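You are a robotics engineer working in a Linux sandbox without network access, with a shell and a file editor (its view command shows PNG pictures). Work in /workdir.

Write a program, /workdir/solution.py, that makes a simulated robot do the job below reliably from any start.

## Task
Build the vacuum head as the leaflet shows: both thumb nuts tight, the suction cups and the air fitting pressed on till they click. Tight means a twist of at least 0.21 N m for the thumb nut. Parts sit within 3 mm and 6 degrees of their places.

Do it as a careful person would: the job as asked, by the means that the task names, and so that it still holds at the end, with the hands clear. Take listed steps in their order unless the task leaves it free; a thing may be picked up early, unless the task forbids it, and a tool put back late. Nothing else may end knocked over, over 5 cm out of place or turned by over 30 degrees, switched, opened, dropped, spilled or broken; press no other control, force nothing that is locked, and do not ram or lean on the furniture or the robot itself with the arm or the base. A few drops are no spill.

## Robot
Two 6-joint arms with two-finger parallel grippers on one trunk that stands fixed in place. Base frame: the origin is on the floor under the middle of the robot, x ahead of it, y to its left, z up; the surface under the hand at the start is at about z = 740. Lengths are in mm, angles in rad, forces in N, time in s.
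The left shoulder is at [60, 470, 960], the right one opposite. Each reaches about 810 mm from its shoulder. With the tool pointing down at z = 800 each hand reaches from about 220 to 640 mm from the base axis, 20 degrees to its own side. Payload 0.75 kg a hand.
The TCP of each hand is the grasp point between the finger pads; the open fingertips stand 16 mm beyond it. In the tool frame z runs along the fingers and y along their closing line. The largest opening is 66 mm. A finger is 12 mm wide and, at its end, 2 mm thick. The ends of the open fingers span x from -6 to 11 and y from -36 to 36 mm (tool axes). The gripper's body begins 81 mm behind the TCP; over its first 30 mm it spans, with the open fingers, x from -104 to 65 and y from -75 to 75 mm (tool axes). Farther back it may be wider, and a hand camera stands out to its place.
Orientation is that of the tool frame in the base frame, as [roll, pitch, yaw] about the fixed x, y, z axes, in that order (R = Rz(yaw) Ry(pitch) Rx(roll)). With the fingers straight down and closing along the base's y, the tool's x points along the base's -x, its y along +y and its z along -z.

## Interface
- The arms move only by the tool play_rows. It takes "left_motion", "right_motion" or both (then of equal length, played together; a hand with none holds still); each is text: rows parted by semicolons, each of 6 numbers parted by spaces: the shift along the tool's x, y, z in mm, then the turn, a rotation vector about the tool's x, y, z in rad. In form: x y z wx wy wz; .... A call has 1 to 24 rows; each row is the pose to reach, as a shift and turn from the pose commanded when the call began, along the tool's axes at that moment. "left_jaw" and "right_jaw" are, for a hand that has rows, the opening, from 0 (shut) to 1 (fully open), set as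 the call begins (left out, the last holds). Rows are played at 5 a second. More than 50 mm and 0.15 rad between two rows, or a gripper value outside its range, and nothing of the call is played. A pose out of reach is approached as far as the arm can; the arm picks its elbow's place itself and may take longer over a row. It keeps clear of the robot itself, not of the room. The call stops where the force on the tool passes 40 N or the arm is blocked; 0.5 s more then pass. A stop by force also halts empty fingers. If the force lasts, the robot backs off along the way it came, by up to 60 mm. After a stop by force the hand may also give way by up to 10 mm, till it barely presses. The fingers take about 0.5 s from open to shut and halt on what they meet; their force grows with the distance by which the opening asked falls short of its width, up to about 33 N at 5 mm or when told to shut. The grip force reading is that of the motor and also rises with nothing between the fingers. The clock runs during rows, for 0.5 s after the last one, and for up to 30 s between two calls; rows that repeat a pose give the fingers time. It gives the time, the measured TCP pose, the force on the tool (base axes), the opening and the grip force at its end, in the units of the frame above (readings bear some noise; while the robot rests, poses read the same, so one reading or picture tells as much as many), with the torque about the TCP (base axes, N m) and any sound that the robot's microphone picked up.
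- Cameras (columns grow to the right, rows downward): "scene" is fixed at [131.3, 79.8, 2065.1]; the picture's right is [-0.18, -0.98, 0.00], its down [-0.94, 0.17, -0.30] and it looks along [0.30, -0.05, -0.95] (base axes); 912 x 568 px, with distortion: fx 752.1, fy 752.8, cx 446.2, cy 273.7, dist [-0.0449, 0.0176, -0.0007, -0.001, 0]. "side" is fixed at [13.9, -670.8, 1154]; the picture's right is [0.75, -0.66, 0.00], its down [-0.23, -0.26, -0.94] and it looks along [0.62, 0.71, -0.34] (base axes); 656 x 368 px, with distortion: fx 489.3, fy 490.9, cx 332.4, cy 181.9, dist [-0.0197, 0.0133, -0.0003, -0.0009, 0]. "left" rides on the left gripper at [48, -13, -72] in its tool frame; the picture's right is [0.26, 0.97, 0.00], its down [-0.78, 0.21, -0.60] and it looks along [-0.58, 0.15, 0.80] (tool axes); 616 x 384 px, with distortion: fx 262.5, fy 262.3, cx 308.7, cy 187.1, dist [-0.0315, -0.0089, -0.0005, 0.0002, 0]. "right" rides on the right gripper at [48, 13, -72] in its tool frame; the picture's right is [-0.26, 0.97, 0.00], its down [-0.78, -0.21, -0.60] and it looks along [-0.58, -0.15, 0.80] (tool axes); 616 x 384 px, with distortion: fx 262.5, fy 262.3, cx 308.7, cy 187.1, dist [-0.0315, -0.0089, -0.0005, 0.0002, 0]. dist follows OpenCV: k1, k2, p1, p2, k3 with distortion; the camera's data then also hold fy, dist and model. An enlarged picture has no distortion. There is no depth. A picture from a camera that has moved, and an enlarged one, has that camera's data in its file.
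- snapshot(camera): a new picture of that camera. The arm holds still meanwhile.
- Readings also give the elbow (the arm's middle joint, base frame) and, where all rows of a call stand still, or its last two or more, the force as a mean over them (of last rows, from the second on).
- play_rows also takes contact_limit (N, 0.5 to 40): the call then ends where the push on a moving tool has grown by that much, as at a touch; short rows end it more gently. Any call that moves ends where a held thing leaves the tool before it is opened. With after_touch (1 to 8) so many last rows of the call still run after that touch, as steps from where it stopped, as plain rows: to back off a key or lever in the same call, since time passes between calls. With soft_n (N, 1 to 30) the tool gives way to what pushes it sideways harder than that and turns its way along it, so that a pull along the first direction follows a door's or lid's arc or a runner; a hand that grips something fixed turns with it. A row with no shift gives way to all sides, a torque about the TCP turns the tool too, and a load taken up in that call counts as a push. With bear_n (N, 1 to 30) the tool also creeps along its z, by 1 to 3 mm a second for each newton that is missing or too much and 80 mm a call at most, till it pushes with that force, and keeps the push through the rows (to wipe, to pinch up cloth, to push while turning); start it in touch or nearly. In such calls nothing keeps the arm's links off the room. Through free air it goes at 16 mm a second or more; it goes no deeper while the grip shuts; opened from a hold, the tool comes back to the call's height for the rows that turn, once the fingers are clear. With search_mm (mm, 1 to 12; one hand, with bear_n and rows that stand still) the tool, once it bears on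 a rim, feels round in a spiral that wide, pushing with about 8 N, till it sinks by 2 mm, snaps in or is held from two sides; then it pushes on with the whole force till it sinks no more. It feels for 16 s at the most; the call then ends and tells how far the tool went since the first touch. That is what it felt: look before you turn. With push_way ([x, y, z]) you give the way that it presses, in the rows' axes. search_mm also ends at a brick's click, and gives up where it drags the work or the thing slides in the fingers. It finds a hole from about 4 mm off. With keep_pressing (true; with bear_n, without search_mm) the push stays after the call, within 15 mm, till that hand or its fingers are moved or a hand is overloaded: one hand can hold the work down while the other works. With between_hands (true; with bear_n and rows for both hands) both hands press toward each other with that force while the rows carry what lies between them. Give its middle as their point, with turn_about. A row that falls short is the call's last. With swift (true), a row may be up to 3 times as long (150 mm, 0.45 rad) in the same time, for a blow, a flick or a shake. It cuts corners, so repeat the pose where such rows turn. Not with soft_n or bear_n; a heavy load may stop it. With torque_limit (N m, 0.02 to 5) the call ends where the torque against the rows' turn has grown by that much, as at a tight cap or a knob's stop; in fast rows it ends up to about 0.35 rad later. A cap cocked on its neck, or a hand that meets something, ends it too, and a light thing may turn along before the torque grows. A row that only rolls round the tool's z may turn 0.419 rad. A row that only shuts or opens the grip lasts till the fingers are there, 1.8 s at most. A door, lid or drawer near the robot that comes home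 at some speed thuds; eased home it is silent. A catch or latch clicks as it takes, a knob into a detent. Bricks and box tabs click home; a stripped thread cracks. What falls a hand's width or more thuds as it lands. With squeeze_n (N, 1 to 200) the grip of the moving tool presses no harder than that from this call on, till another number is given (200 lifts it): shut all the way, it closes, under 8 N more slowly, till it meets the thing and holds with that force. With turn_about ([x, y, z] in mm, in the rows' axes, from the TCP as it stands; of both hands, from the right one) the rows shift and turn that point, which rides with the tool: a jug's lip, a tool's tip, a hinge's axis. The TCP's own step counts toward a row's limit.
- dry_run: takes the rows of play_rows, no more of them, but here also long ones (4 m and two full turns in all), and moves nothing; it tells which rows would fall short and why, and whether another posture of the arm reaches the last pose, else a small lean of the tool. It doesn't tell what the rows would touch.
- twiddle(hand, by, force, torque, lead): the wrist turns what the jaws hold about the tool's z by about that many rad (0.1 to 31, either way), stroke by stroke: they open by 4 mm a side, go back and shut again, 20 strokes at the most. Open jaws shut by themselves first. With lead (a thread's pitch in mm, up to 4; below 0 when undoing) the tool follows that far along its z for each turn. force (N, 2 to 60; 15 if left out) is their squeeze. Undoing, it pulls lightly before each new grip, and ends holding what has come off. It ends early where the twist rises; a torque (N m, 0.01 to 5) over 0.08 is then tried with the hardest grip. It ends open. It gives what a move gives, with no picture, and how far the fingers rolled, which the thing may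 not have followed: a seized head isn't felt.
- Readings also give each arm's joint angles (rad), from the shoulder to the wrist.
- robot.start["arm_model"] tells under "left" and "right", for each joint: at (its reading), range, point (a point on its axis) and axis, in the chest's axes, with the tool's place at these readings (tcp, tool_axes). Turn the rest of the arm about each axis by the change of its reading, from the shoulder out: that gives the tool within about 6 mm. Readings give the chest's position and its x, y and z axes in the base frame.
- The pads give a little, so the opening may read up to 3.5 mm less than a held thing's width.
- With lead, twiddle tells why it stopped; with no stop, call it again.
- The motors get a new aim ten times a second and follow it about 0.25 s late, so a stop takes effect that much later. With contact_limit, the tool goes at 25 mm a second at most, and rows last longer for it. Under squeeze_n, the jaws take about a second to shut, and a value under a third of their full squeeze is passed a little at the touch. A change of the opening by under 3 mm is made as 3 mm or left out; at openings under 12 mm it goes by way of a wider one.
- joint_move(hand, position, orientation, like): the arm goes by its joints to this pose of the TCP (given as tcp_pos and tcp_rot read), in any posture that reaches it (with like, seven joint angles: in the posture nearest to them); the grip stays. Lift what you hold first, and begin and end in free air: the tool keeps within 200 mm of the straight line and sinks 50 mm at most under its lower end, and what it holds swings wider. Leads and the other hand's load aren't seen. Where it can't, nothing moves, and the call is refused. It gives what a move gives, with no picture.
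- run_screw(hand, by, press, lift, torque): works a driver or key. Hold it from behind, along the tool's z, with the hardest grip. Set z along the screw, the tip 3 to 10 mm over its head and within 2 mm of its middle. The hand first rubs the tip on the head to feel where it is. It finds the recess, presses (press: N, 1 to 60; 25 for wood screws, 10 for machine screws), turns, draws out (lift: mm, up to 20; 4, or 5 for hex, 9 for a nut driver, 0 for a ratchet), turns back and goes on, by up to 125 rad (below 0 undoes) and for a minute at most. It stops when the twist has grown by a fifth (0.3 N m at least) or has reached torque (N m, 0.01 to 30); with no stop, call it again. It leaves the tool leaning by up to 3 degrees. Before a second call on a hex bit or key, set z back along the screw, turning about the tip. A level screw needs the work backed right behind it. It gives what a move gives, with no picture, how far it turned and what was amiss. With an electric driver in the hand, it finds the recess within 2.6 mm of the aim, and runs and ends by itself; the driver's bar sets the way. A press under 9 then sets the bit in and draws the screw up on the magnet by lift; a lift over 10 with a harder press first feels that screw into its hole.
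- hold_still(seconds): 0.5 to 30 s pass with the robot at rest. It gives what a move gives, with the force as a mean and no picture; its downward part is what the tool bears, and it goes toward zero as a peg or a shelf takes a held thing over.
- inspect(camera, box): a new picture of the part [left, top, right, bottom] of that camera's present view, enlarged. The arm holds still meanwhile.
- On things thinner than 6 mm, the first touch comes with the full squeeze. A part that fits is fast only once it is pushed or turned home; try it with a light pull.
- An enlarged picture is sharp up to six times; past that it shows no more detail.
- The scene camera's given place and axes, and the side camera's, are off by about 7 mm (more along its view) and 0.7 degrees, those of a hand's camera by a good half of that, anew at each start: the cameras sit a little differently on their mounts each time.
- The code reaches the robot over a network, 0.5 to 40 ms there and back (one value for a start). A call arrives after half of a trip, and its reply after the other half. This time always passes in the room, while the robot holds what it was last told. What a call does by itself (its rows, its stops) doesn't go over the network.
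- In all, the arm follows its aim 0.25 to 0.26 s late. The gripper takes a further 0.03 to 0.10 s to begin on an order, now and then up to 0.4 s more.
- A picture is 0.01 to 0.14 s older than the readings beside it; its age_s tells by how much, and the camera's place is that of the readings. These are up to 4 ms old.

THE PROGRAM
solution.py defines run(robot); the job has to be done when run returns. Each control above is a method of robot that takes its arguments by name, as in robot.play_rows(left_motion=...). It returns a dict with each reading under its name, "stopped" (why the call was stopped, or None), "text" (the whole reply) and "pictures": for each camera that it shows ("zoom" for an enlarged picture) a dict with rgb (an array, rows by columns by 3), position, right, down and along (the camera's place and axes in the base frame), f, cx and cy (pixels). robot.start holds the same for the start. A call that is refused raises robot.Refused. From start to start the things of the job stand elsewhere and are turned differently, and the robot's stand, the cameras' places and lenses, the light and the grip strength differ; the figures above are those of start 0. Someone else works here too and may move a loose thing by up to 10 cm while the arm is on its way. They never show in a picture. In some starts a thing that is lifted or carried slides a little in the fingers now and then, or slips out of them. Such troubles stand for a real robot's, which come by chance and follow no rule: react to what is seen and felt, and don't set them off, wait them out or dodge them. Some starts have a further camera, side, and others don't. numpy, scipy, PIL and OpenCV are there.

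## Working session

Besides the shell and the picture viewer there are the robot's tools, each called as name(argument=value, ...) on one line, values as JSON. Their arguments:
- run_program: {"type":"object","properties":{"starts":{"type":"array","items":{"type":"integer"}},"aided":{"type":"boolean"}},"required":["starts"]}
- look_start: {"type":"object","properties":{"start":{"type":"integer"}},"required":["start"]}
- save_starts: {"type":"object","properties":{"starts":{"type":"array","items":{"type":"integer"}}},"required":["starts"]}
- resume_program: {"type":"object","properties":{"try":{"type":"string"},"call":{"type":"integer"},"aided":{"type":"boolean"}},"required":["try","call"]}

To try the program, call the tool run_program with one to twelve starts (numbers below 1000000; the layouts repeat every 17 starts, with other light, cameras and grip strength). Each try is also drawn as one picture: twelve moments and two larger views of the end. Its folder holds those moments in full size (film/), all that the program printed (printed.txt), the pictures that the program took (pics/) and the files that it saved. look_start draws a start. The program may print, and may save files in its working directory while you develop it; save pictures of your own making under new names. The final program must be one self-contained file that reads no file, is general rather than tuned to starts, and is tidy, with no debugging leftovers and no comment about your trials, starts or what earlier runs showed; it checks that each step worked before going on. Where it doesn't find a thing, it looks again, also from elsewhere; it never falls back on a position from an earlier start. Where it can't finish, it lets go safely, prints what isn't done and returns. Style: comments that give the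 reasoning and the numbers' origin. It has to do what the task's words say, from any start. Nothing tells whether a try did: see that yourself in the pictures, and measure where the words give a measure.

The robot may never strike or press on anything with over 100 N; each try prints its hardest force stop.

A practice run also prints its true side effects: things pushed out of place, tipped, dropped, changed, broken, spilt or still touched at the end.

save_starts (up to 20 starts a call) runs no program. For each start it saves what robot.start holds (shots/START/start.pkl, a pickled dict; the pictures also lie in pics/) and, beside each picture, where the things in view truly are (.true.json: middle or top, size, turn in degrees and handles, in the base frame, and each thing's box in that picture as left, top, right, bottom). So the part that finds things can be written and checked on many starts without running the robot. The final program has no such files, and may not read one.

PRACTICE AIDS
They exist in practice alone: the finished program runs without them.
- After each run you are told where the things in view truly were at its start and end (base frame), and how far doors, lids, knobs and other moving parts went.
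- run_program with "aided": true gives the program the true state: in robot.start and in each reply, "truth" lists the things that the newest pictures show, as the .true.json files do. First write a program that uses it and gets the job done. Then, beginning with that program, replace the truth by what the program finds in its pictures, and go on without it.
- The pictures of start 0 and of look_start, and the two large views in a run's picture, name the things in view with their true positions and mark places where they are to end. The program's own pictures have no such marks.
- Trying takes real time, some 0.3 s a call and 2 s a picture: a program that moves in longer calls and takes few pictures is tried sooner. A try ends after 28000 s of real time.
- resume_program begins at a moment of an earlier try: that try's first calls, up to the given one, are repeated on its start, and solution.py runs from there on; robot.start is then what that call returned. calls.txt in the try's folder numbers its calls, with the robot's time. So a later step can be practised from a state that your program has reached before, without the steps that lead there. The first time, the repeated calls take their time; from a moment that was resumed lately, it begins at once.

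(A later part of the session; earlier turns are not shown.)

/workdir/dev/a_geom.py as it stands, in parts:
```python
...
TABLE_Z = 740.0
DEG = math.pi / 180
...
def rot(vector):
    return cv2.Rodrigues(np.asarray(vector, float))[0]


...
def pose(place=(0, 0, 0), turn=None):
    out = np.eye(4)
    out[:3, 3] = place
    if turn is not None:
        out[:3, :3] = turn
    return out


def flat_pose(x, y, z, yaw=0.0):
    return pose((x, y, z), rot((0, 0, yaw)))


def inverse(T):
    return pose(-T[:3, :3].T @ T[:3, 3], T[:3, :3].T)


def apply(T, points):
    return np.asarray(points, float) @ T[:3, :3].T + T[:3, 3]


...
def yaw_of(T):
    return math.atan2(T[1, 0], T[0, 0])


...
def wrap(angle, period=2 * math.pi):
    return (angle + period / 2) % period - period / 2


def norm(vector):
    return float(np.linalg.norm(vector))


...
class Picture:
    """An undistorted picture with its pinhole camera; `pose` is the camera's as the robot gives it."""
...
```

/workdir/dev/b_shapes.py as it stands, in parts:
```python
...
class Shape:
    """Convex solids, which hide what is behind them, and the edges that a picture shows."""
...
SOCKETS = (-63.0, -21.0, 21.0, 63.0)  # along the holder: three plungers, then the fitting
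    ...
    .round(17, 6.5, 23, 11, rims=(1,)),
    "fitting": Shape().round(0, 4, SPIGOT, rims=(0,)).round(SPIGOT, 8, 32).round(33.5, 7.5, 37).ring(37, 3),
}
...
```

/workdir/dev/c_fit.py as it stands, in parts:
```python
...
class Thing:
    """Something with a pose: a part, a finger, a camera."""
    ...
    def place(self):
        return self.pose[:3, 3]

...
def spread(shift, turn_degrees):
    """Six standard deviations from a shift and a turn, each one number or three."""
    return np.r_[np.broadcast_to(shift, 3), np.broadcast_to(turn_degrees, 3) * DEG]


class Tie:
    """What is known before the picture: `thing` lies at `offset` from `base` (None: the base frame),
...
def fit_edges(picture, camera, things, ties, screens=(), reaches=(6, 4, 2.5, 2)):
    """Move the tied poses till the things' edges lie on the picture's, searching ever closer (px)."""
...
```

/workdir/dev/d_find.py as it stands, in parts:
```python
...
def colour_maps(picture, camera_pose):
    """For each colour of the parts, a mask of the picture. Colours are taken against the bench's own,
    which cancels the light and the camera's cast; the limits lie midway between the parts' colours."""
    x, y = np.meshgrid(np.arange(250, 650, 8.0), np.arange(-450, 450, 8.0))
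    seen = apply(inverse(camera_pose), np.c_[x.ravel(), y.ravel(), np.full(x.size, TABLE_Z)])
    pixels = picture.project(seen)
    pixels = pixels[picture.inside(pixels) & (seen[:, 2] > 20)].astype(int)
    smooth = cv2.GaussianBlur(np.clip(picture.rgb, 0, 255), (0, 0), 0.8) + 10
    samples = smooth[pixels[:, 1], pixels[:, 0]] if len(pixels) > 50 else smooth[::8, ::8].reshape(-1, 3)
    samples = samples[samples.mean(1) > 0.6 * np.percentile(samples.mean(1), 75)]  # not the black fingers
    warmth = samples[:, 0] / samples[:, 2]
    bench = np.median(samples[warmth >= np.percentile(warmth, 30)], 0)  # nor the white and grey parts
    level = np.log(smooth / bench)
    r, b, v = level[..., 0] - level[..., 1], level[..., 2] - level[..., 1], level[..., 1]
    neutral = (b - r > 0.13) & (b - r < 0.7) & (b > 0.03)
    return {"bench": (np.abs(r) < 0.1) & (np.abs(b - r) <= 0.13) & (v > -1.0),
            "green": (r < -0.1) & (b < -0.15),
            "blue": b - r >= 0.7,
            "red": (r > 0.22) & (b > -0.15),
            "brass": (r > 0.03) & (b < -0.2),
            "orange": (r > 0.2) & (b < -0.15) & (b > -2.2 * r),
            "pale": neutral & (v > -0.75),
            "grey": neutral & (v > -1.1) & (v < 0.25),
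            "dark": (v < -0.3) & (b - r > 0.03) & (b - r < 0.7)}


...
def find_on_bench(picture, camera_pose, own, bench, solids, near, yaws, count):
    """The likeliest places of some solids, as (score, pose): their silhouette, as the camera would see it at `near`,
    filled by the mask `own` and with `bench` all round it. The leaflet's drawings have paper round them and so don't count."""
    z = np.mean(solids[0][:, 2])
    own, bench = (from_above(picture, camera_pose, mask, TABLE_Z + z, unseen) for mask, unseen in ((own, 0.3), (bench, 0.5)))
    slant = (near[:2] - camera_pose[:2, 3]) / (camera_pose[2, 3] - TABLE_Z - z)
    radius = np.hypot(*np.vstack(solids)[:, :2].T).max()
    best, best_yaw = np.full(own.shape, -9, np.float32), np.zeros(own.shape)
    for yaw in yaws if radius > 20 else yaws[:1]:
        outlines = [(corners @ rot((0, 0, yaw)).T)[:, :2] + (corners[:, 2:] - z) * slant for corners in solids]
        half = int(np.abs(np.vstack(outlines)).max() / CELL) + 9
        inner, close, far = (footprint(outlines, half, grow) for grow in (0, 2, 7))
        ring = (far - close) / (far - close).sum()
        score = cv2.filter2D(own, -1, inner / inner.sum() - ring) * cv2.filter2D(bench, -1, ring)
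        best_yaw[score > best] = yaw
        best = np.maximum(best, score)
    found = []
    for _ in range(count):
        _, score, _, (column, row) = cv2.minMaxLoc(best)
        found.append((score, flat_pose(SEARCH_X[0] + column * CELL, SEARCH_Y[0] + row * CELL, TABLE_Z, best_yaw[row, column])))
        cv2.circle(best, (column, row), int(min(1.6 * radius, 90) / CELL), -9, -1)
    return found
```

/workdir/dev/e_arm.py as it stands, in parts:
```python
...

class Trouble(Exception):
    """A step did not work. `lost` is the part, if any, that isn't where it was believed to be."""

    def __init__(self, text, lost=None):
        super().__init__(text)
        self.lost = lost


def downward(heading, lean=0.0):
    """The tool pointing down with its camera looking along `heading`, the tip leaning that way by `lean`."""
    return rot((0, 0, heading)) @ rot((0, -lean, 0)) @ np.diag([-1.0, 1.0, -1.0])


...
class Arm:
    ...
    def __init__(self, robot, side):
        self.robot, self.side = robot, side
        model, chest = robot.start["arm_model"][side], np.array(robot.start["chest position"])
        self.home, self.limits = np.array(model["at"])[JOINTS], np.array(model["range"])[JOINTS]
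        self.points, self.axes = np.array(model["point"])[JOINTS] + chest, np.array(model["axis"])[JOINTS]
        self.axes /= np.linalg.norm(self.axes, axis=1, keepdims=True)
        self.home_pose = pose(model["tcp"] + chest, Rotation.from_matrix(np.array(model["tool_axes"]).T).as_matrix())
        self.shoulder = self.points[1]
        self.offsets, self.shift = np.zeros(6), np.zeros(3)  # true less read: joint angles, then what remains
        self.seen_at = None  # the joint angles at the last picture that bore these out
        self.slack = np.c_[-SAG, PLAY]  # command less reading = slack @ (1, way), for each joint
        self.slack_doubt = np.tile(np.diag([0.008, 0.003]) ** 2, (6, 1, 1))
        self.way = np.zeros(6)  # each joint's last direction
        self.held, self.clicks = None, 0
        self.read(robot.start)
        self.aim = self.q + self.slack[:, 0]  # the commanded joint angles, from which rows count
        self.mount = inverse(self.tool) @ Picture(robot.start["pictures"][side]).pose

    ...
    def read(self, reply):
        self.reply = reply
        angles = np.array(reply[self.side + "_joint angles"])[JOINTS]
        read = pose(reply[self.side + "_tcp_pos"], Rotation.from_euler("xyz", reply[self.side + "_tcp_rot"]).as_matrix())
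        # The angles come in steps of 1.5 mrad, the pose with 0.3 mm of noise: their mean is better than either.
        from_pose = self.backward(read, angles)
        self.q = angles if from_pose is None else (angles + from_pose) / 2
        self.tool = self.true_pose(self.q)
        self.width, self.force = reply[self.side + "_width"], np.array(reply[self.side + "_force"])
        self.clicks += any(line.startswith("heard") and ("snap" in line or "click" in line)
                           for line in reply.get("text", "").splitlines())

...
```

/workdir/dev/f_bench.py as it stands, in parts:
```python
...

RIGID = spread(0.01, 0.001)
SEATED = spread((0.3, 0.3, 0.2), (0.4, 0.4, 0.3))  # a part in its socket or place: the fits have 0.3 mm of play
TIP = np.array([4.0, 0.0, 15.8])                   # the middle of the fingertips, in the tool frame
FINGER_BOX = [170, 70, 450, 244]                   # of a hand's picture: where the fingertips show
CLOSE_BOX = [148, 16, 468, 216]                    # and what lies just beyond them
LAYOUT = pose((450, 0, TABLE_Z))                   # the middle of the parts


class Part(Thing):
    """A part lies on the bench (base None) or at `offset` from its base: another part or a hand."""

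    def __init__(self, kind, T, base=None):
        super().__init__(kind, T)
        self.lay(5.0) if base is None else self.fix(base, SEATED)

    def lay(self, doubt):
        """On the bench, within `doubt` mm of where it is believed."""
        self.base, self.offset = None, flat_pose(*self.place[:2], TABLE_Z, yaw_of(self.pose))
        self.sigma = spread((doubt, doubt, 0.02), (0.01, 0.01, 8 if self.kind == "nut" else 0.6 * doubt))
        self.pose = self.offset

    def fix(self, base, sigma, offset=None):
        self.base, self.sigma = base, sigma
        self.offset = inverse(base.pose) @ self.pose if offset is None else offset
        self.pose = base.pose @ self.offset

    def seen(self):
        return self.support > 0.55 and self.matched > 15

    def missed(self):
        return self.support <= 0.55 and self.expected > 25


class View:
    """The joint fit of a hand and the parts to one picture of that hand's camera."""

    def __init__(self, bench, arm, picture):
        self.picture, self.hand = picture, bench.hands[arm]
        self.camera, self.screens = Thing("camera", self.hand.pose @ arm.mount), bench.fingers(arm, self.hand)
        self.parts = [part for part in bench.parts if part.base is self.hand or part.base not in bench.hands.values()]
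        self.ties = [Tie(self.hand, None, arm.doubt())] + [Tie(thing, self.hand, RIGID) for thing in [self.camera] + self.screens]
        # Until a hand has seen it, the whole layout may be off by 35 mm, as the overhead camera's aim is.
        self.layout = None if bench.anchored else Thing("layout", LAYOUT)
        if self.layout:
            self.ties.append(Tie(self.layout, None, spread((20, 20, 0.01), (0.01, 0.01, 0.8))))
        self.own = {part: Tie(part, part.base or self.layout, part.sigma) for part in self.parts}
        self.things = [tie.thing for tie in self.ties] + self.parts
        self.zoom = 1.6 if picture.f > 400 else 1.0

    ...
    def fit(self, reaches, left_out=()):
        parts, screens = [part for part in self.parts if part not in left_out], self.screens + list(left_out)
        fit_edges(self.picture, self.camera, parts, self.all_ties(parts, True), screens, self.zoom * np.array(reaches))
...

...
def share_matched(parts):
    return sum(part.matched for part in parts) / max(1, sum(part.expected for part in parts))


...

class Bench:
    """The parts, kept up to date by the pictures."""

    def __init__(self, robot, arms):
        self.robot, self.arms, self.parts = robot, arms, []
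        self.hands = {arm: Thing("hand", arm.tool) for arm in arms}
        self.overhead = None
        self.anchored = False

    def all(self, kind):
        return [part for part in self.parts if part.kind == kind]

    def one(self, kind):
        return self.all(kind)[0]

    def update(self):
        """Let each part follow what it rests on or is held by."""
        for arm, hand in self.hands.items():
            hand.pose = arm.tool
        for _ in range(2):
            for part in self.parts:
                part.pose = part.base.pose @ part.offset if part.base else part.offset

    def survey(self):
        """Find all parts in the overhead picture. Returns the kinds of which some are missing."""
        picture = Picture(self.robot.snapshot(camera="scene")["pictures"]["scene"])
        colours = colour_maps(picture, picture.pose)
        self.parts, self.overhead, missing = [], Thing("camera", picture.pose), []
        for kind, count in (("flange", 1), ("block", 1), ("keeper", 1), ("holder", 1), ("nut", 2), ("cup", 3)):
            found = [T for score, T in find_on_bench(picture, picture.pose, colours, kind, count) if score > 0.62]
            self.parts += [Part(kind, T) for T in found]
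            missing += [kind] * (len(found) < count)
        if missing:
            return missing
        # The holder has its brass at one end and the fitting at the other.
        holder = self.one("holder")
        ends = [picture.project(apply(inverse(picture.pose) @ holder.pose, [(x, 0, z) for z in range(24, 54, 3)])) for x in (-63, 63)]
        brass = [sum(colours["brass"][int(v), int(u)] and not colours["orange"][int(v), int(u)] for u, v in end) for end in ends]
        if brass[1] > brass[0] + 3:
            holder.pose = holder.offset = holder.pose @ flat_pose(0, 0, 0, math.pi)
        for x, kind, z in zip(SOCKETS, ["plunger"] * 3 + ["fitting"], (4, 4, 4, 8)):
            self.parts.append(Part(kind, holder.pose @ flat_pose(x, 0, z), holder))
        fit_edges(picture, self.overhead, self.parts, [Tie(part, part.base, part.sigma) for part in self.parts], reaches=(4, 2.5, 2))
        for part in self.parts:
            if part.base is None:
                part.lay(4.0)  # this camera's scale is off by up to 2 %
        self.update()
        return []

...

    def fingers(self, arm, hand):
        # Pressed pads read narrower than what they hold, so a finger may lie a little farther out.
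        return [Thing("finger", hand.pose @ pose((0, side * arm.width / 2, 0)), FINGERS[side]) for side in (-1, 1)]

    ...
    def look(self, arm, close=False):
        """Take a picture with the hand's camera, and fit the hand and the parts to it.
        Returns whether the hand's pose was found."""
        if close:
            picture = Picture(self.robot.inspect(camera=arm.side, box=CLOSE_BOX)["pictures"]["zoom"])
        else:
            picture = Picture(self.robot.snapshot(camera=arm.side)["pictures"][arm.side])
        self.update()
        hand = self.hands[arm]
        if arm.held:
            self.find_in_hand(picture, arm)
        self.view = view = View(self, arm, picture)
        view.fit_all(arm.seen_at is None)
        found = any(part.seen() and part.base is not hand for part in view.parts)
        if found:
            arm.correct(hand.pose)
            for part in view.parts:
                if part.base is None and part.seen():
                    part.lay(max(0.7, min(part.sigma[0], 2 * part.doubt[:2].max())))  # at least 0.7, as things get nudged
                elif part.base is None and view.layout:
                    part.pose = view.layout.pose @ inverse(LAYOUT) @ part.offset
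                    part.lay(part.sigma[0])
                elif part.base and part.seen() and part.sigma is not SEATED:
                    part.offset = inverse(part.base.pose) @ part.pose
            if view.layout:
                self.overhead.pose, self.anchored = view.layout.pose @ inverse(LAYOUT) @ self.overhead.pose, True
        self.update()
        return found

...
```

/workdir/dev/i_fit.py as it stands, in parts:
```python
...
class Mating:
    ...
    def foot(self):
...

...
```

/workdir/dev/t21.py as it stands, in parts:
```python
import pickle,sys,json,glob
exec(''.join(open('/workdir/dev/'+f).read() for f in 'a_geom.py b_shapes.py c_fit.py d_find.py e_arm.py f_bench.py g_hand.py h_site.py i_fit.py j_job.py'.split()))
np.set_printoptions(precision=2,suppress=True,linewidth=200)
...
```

View /workdir/start0/pics/000_scene.png

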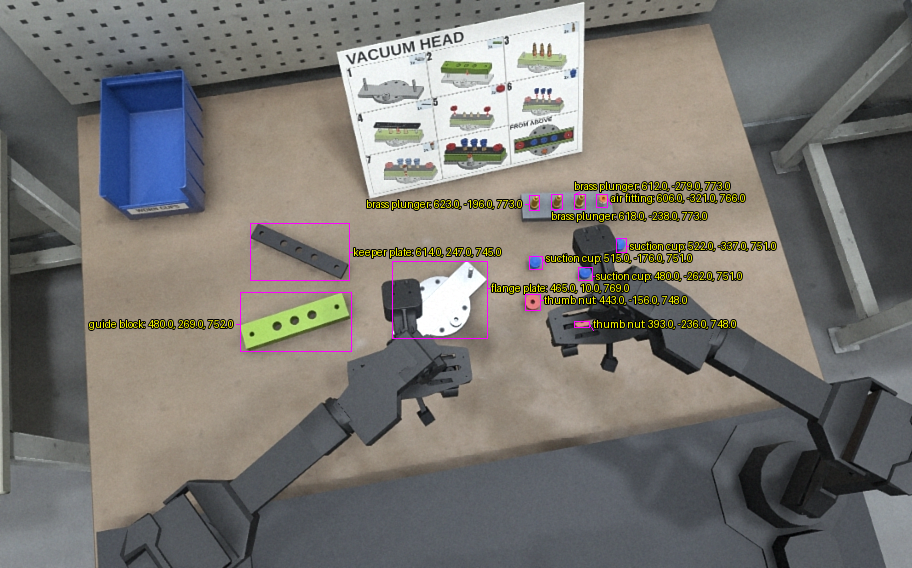

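```bash
cd /workdir; dev/sum.sh 026; grep -n "def find_on_bench" -A32 solution.py | head -60
```

```text
## runs/026_start10
 |bl D.+... |pl .+... |pl .+... |pl .+... |ke RAKE
   [Trying again: the keeper slipped out of the fingers] 
   [Trying again: the keeper slipped out of the fingers] 
   [Not finished: the keeper can't be found] 
## runs/026_start11
 |bl D.+....... |pl .+... |pl .+... |pl .+... |ke .+..
  |nu .+rrrrrrrRT0.36
  |nu .+rrRrrrrrrRRRRRRR
   [Trying again: the nut didn't come tight] RRRRRRRRRRRRRRRR
   [Trying again: the nut didn't come tight] RRRRRRRR
   [Trying again: the fingers missed the nut on its stud] 
   [Trying again: the flange is not where it was] 
   [Not finished: the right arm doesn't reach [ 300. -620.  980.]] 
## runs/026_start14
 |bl D.+.................. |pl .-s.+ |pl .+... |pl .+....... |ke .+..
  |nu .+rrrrrrrRT0.45
  |nu -s.+rrrrrrrRT0.38 |cu .+(snap)p12. |cu .+(snap)p12. |cu .+(snap)p12. |fi .+(snap)p30.
## runs/026_start15
 |bl D-.+.... |pl .+... |pl .+... |pl .+... |ke .+..
  |nu .+rrrrrrrRT0.41
  |nu .+rrrrrrrrRT0.42 |cu .+(snap)p12. |cu .+(snap)p12. |cu .+(snap)p12. |fi .+(snap)p30.
## runs/026_start16
 |bl PUTD-.+................... |pl .+...... |pl .+... |pl .+... |ke RAKE-.-.-.+...
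  |nu .+rrrrrrrRRRT-0.01
   [Trying again: the fingers missed the nut on its stud] RT0.43 |nu DD.+rrrrrrrrRT0.40 |cu .+(snap)p17. |cu .+(snap)p12. |cu .+(snap)p17. |fi .+(snap)p30.
## runs/026_start18
 |bl D.+..... |pl .+... |pl .+... |pl .+... |ke .+..
  |nu .+rrrrrrrRT0.41
  |nu D.+rrrrrrrrRT0.40 |cu .+(snap)p17. |cu .+(snap)p12. |cu .+(snap)p12. |fi .+(snap)p26.
## runs/026_start19
 |bl D.+.... |pl .+... |pl .+... |pl .+... |ke .+..
  |nu .+rrrrrrrrRT0.47
  |nu 
   [Trying again: the nut is not where it was] .+rrrrrrrRT0.41 |cu .+(snap)p12. |cu .+(snap)p17. |cu .+(snap)p12. |fi .+(snap)p22.
## runs/026_start30
 |bl D-.+.... |pl .-.+... |pl .+... |pl .+... |ke (thud)
   [Trying again: the keeper slipped out of the fingers] .+..
  |nu .+rrrrrrrrRT0.38
  |nu .+rrrrrrrRT0.39 |cu .+(snap)p17. |cu .+(snap)p17. |cu .+(snap)p12. |fi .+(snap)p30.
## runs/026_start6
 |bl D.+.... |pl .+... |pl .+... |pl .+... |ke 
   [Trying again: the flange is not where it was] .+..
  |nu 
   [Trying again: the nut is not where it was] .+rrrrrrrrRT0.36 |nu .+rrrrrrrrRT0.45 |cu .+(snap)p12. |cu .+(snap)p17. |cu .+(snap)p12. |fi .+(snap)p26.
## runs/026_start9
 |bl DD.-.+.... |pl D.+... |pl .+... |pl .+... |ke .+.........
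  |nu .+rrrrrrrrRT0.41
  |nu .+rrrrrrrrRT0.46 |cu .+(snap)p12. |cu .+(snap)p12. |cu .+(snap)p12. |fi .+(snap)p26.
561:def find_on_bench(picture, camera_pose, colours, kind, count, colour=None):
562-    """The likeliest places of a kind of part, as (score, pose): its outline filled with its colour, with
563-    bench all round it. The leaflet's drawings have paper round them and so don't count."""
564-    shape = SHAPES[kind]
565-    own = from_above(picture, camera_pose, colours[shape.colour] if colour is None else colour, TABLE_Z + TOPS[kind], 0.3)
566-    bench = from_above(picture, camera_pose, colours["bench"], TABLE_Z + TOPS[kind], 0.5)
567-    half = int(shape.radius / CELL) + 9
568-    best, best_yaw = np.full(own.shape, -9, np.float32), np.zeros(own.shape)
569-    for yaw in np.arange(-math.pi, 0, 3 * DEG) if shape.radius > 20 else [0.0]:
570-        inner, near, far = (footprint(shape, yaw, half, grow) for grow in (0, 2, 7))
571-        ring = (far - near) / (far - near).sum()
572-        score = cv2.filter2D(own, -1, inner / inner.sum() - ring) * cv2.filter2D(bench, -1, ring)
573-        best_yaw[score > best] = yaw
574-        best = np.maximum(best, score)
575-    found = []
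576-    for _ in range(count):
577-        _, score, _, (column, row) = cv2.minMaxLoc(best)
578-        found.append((score, flat_pose(SEARCH_X[0] + column * CELL, SEARCH_Y[0] + row * CELL, TABLE_Z, best_yaw[row, column])))
579-        cv2.circle(best, (column, row), int(min(1.6 * shape.radius, 90) / CELL), -9, -1)
580-    return found
581-
582-
583-# ---------------------------------------------------------------- the arms
584-
585-JOINTS = [0, 1, 3, 4, 5, 6]  # waist, shoulder, elbow, forearm, wrist, roll; the readings' third entry is idle
586-FULL_OPENING = 66.0
587-# A joint rests this far past its command under the arm's weight, and trails it by its play
588-# in the direction of its last move (rad). Both are first guesses, refined after every free move.
589-SAG = np.array([0, 0.020, 0.009, 0, 0.005, 0])
590-PLAY = np.array([0.004, 0.013, 0.007, 0.003, 0.003, 0.005])
591-STIFFNESS = np.array([43, 265, 227, 10.4, 37, 10.4]) * 1000  # N mm per rad of command beyond the play
592-READING_ERROR = np.array([0.7, 0.5, 0.8, 2.5, 2.0, 2.0]) * DEG  # typical, of each joint
593-STRAIGHT_ELBOW = 0.197  # the elbow's reading with the arm stretched
```

```bash
cd /workdir; f=$(find runs/026_start14 -name trace.txt); echo $f; awk '/== nut/{c++} c==1' $f | grep -v "^  L" | cut -c1-170 | head -70
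```

```text
runs/026_start14/trace.txt
== nut [-78.   0.  46.] t=495
   gripped nut by right w 26.7 lean 0
   heading 0
   hover: t 534 lift 12.8 (rim 10) err [ 0.1  0.2 -0. ] tilt 0.1 F [-0.4  0.  -0.2] w 26.7
   seen: t 536 lift 7.5 (rim 10) err [-0.   0.4 -0. ] tilt 0.6 F [ 0.7 -0.8  4.3] w 26.7
   caught True: t 536 lift 7.5 (rim 10) err [-0.   0.4 -0. ] tilt 0.6 F [ 0.7 -0.8  4.3] w 26.7
   attached nut at [-77.93   0.04  53.47] support 0.89/124; flange [350.86 -14.48] -22.9
   centre 2.0 nut [-77.84  -0.26  53.65] yaw 10 err [ 0.1 -0.5  0.2 -0.2 -0.1] flange [351.18 -14.65] -23.0
   centre 0.9 nut [-77.78  -0.1   53.56] yaw 11 err [ 1.3  1.1  2.1 -0.5 -0.1] flange [352.37 -13.16] -22.9
   roll 4.80 True q6 2.389 lag 0.009 twist 0.09 w 26.7 F [ 0.9 -0.4 -1.6]
   centre 2.0 nut [-77.81   0.25  52.68] yaw 6 err [-1.2  1.4  1.3 -0.4 -0. ] flange [351.1  -13.01] -22.6
   centre 0.9 nut [-77.81   0.25  52.68] yaw 6 err [ 0.6  0.2  0.3 -0.4 -0.2] flange [352.02 -13.61] -22.8
   roll 4.80 True q6 2.393 lag 0.007 twist 0.07 w 26.0 F [-0.1  0.9 -0.1]
   centre 2.0 nut [-78.08   0.28  53.94] yaw 0 err [-0.   0.7 -0.5 -0.2 -0.2] flange [351.18 -13.34] -22.2
   centre 0.9 nut [-78.49   0.1   51.97] yaw -1 err [0.1 0.8 1.4 0.2 0.5] flange [353.19 -13.99] -22.6
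   roll 4.79 True q6 2.387 lag 0.011 twist 0.07 w 25.1 F [-1.7 -0.3 -0.3]
   centre 2.0 nut [-78.06   0.34  50.64] yaw -8 err [ 0.4 -0.2  1.1  0.7  1. ] flange [351.84 -13.6 ] -22.2
   centre 0.9 nut [-78.06   0.34  50.64] yaw -8 err [-0.2  0.  -0.1  0.3  0.9] flange [352.7  -13.95] -22.2
   roll 4.81 True q6 2.391 lag 0.007 twist 0.05 w 24.8 F [-0.6  2.6 -0.5]
   centre 2.0 nut [-78.12   0.22  50.02] yaw -13 err [-0.3 -0.5  0.8 -0.   0.4] flange [351.77 -13.51] -22.3
   centre 0.9 nut [-78.01   0.07  49.83] yaw -13 err [-0.2 -0.4  0.4  0.1  0.8] flange [352.79 -14.  ] -22.4
   roll 4.80 True q6 2.388 lag 0.010 twist 0.04 w 24.8 F [-1.2 -0.6  0.2]
   centre 2.0 nut [-77.98   0.37  49.03] yaw -15 err [-0.5  0.2  0.7  0.3  0.4] flange [351.97 -13.49] -22.2
   centre 0.9 nut [-77.98   0.37  49.03] yaw -15 err [ 0.4 -0.2  0.4  0.3  0.2] flange [352.7 -14. ] -22.3
   roll 4.80 True q6 2.396 lag 0.002 twist 0.08 w 25.1 F [-0.6  0.8  0.1]
   centre 2.0 nut [-77.95   0.48  47.96] yaw -16 err [-0.5 -0.1  0.9  0.7  0.3] flange [351.8  -13.72] -22.0
   centre 0.9 nut [-77.77   0.08  48.12] yaw -16 err [ 0.4  0.6  0.6  0.7 -0.2] flange [352.93 -14.15] -22.1
   roll 4.80 True q6 2.394 lag 0.005 twist 0.07 w 25.1 F [-1.3  0.6  0.5]
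   centre 2.0 nut [-77.79   0.27  46.92] yaw -17 err [ 0.3 -1.1  0.4  0.2 -0.2] flange [351.51 -13.6 ] -22.3
   centre 0.9 nut [-77.77   0.06  47.2 ] yaw -17 err [-0.3 -1.  -0.7  0.1 -0.2] flange [352.88 -14.17] -22.5
  STOP stopped in row 22 (right hand): the torque grew by the amount asked; the commanded pose is now the measured one
   roll 4.79 False q6 2.210 lag -0.000 twist -0.22 w 24.8 F [-0.8 -0.2  1.4]
   roll 0.04 True q6 2.218 lag 0.027 twist 0.15 w 24.8 F [-0.2 -0.4  0.1]
   roll 0.04 True q6 2.248 lag 0.032 twist 0.24 w 24.8 F [0.8 1.  1.7]
   roll 0.04 True q6 2.284 lag 0.031 twist 0.24 w 24.8 F [ 1.1  0.8 -0.1]
   roll 0.04 True q6 2.315 lag 0.034 twist 0.29 w 24.8 F [0.3 0.8 2.8]
   roll 0.04 True q6 2.347 lag 0.038 twist 0.24 w 24.8 F [1.  0.1 2.3]
   roll 0.04 True q6 2.382 lag 0.038 twist 0.31 w 24.8 F [0.9 1.7 1. ]
   roll 0.04 True q6 2.416 lag 0.039 twist 0.29 w 24.8 F [2.4 2.4 3. ]
   roll 0.04 True q6 2.450 lag 0.040 twist 0.33 w 24.8 F [2.  1.7 0. ]
   roll 0.04 True q6 2.481 lag 0.044 twist 0.32 w 24.8 F [ 1.   0.7 -1.3]
   roll 0.04 True q6 2.517 lag 0.042 twist 0.38 w 24.8 F [ 0.7  0.4 -1.1]
   roll 0.04 True q6 2.552 lag 0.043 twist 0.45 w 25.1 F [ 2.   2.5 -2.2]
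```

```bash
cd /workdir/dev; python3 - <<'P'
import re
def sub(fn, old, new, count=1):
    s=open(fn).read()
    assert s.count(old)>=1, (fn, old[:60])
    if count==1: assert s.count(old)==1, (fn, 'multi', old[:60])
    open(fn,'w').write(s.replace(old,new))
def between(fn, a, b, new):
    s=open(fn).read(); i=s.index(a); j=s.index(b,i) if b else len(s)
    open(fn,'w').write(s[:i]+new+s[j:])

# ---- d_find
sub('d_find.py','''            "orange": (r > 0.2) & (b < -0.15) & (b > -2.2 * r),\n''','')
between('d_find.py','def find_on_bench','    z = np.mean(solids[0][:, 2])','''def find_on_bench(picture, camera_pose, own, bench, solids, count):
    """The likeliest places of some solids, as (score, pose): their silhouette filled by the mask `own` and with
    `bench` all round it. The leaflet's drawings have paper round them and so don't count."""
''')
sub('d_find.py','''    slant = (near[:2] - camera_pose[:2, 3]) / (camera_pose[2, 3] - TABLE_Z - z)\n''','''    slant = camera_pose[:2, 2] / -camera_pose[2, 2]  # how far the camera's view displaces what is 1 mm higher\n''')
sub('d_find.py','for yaw in yaws if radius > 20 else yaws[:1]:','for yaw in np.arange(-180, 0, 3) * DEG if radius > 20 else [0.0]:')
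sub('b_shapes.py','"fitting": Shape().round','"fitting": Shape("brass").round')

# ---- e_arm
between('e_arm.py','class Trouble','def downward','''class Trouble(Exception):
    """A step did not work."""


''')
sub('e_arm.py','self.held, self.clicks = None, 0','self.held, self.clicked = None, False')
sub('e_arm.py','''        self.clicks += any(line.startswith("heard") and ("snap" in line or "click" in line)
                           for line in reply.get("text", "").splitlines())''','''        self.clicked |= any(line.startswith("heard") and ("snap" in line or "click" in line)
                            for line in reply.get("text", "").splitlines())''')

# ---- f_bench
between('f_bench.py','RIGID = ','class View','''RIGID = spread(0.01, 0.001)
SEATED = spread((0.3, 0.3, 0.2), (0.4, 0.4, 0.3))  # a part in its socket or place: the fits have 0.3 mm of play
PLACED = spread((0.4, 0.4, 1.2), (0.7, 0.7, 15))   # a part on its mate, at a height that the pictures have to tell
TIP = np.array([4.0, 0.0, 15.8])                   # the middle of the fingertips, in the tool frame
FINGER_BOX = [170, 70, 450, 244]                   # of a hand's picture: where the fingertips show
CLOSE_BOX = [148, 16, 468, 216]                    # and what lies just beyond them
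LAYOUT = pose((450, 0, TABLE_Z))                   # the middle of the bench
LOOSE = ("flange", "block", "keeper", "holder", "nut", "nut", "cup", "cup", "cup")
PLATES = ("block", "keeper")
ON_FOOT = np.eye(4)


class Part(Thing):
    """A part lies on the bench (base None) or at `offset` from its base: another part or a hand.
    While it is lost, it is kept out of every camera's view, at the robot's foot."""

    def __init__(self, kind):
        super().__init__(kind, flat_pose(0, 0, 0, -math.pi / 2))
        self.rest = ON_FOOT  # how it lies on the bench
        self.home = None     # the base and the seat where it was last, or was about to be set
        self.lose()

    def rests(self):
        """A plate that is dropped may come to stand on its long edge."""
        on_edge = pose((0, self.shape.high[2] / 2, self.shape.high[1]), rot((math.pi / 2, 0, 0)))
        return [ON_FOOT, on_edge] if self.kind in PLATES else [ON_FOOT]

    def lay(self, doubt, spot=None):
        """On the bench, within `doubt` mm of a spot or else of where it is believed."""
        spot = self.pose @ inverse(self.rest) if spot is None else spot
        self.base, self.lost = None, False
        self.pose = self.offset = flat_pose(*spot[:2, 3], TABLE_Z, yaw_of(spot)) @ self.rest
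        self.sigma = spread((doubt, doubt, 0.02), (0.01, 0.01, 8 if self.kind == "nut" else 0.6 * doubt))

    def fix(self, base, sigma, offset=None):
        self.base, self.lost, self.sigma, self.rest = base, False, sigma, ON_FOOT
        self.offset = inverse(base.pose) @ self.pose if offset is None else offset
        self.pose = base.pose @ self.offset

    def lose(self):
        self.lay(5.0, flat_pose(0, 0, 0, yaw_of(self.pose)))
        self.lost = True

    def seen(self):
        return self.support > 0.55 and self.matched > 15

    def missed(self):
        return self.support <= 0.55 and self.expected > 25


''')
sub('f_bench.py','''        self.parts = [part for part in bench.parts if part.base is self.hand or part.base not in bench.hands.values()]
''','''        self.parts = [part for part in bench.parts if not (part.lost or isinstance(part.base, Part) and part.base.lost)
                      and (part.base is self.hand or part.base not in bench.hands.values())]
''')
between('f_bench.py','class Bench','    def all(self, kind)','''class Bench:
    """The parts, kept up to date by the pictures."""

    def __init__(self, robot, arms):
        self.robot, self.hands = robot, {arm: Thing("hand", arm.tool) for arm in arms}
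        self.parts = [Part(kind) for kind in LOOSE]
        for x, kind, z in zip(SOCKETS, ["plunger"] * 3 + ["fitting"], (4, 4, 4, 8)):
            part = Part(kind)
            part.home = self.one("holder"), flat_pose(x, 0, z)
            part.fix(part.home[0], SEATED, part.home[1])
            self.parts.append(part)
        self.overhead = Thing("camera", Picture(robot.start["pictures"]["scene"]).pose)
        self.anchored = False  # whether a hand's picture has put the overhead camera's aim right
        self.view = None

''')
between('f_bench.py','    def survey(self)','    def fingers(self','''    def from_overhead(self):
        return Picture(self.robot.snapshot(camera="scene")["pictures"]["scene"]), self.overhead.pose

    def sightings(self, part, picture, camera_pose):
        """Where a picture may show a part on the bench, apart from the known ones: (score, spot, rest), likeliest first."""
        colours = colour_maps(picture, camera_pose)
        riders = [other for other in self.parts if other.base is part and part.kind == "flange"]
        own = ~colours["bench"] if riders else colours[part.shape.colour]  # what is built on the flange hides its colour
        known = [other.place[:2] for other in self.parts if other.base is None and other is not part]
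        found = []
        for rest in part.rests():
            solids = [apply(offset, corners) for offset, shape in [(rest, part.shape)] + [(r.offset, r.shape) for r in riders]
                      for corners, _ in shape.solids]
            for score, spot in find_on_bench(picture, camera_pose, own, colours["bench"], solids, 5):
                if all(norm(spot[:2, 3] - place) > 15 for place in known):
                    yaw = yaw_of(part.pose) + wrap(yaw_of(spot) - yaw_of(part.pose), math.pi)
                    found.append((score, flat_pose(*spot[:3, 3], yaw), rest))
        return sorted(found, key=lambda sighting: -sighting[0])

    def survey(self):
        """Find the loose parts in the overhead picture. Those that don't show plainly stay lost."""
        picture, camera_pose = self.from_overhead()
        for part in self.parts[:len(LOOSE)]:
            for score, spot, rest in self.sightings(part, picture, camera_pose):
                if score > 0.62 and rest is ON_FOOT:  # a part scores over 0.7, anything else under 0.55
                    part.lay(5.0, spot)
                    break
        self.update()
        fit_edges(picture, self.overhead, self.parts, [Tie(part, part.base, part.sigma) for part in self.parts], reaches=(4, 2.5, 2))
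        for part in self.parts:
            if part.base is None and not part.lost:
                part.lay(4.0)  # this camera's scale is off by up to 2 %
        self.update()

    def choose(self, part, offsets, favour=0):
        """Of several ways that a part may sit, adopt the one that the last hand picture bears out best;
        the first is favoured by so many edge points. Returns the share of its edges that the picture has."""
        view, fits = self.view, []
        group = [other for other in self.parts if part in (other, other.base)]
        screens = view.screens + [other for other in view.parts if other not in group]
        for offset in offsets:
            part.offset = offset
            self.update()
            fit_edges(view.picture, view.camera, group, [Tie(other, other.base, other.sigma) for other in group],
                      screens, view.zoom * np.array((3, 2)))
            merit = sum(2 * other.matched - other.expected for other in group) + favour * (offset is offsets[0])
            fits.append((merit, share_matched(group) * (part.matched > 15), part.pose))
        _, share, part.pose = max(fits, key=lambda fit: fit[0])
        part.fix(part.base, part.sigma) if part.base else part.lay(part.sigma[0])
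        self.update()
        return share

''')
sub('f_bench.py','''        self.view = view = View(self, arm, picture)
''','''        self.view = view = View(self, arm, picture)
        if not view.parts:
            return False
''')
P
sed -n '/^class View/,/^def share_matched/p' f_bench.py | head -30
```

```text
class View:
    """The joint fit of a hand and the parts to one picture of that hand's camera."""

    def __init__(self, bench, arm, picture):
        self.picture, self.hand = picture, bench.hands[arm]
        self.camera, self.screens = Thing("camera", self.hand.pose @ arm.mount), bench.fingers(arm, self.hand)
        self.parts = [part for part in bench.parts if not (part.lost or isinstance(part.base, Part) and part.base.lost)
                      and (part.base is self.hand or part.base not in bench.hands.values())]
        self.ties = [Tie(self.hand, None, arm.doubt())] + [Tie(thing, self.hand, RIGID) for thing in [self.camera] + self.screens]
        # Until a hand has seen it, the whole layout may be off by 35 mm, as the overhead camera's aim is.
        self.layout = None if bench.anchored else Thing("layout", LAYOUT)
        if self.layout:
            self.ties.append(Tie(self.layout, None, spread((20, 20, 0.01), (0.01, 0.01, 0.8))))
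        self.own = {part: Tie(part, part.base or self.layout, part.sigma) for part in self.parts}
        self.things = [tie.thing for tie in self.ties] + self.parts
        self.zoom = 1.6 if picture.f > 400 else 1.0

    def group(self, part):
        return [other for other in self.parts if part in (other, other.base)]

    def state(self):
        return [(thing, dict(vars(thing))) for thing in self.things]

    def score(self):
        return sum(part.matched for part in self.parts if part.base is not self.hand)

    def all_ties(self, parts, stiff):
        """While the search is wide, what rests on a part stays with it."""
        return self.ties + [Tie(part, part.base, RIGID, self.own[part].offset) if stiff and part.base in parts else self.own[part]
                            for part in parts]
```

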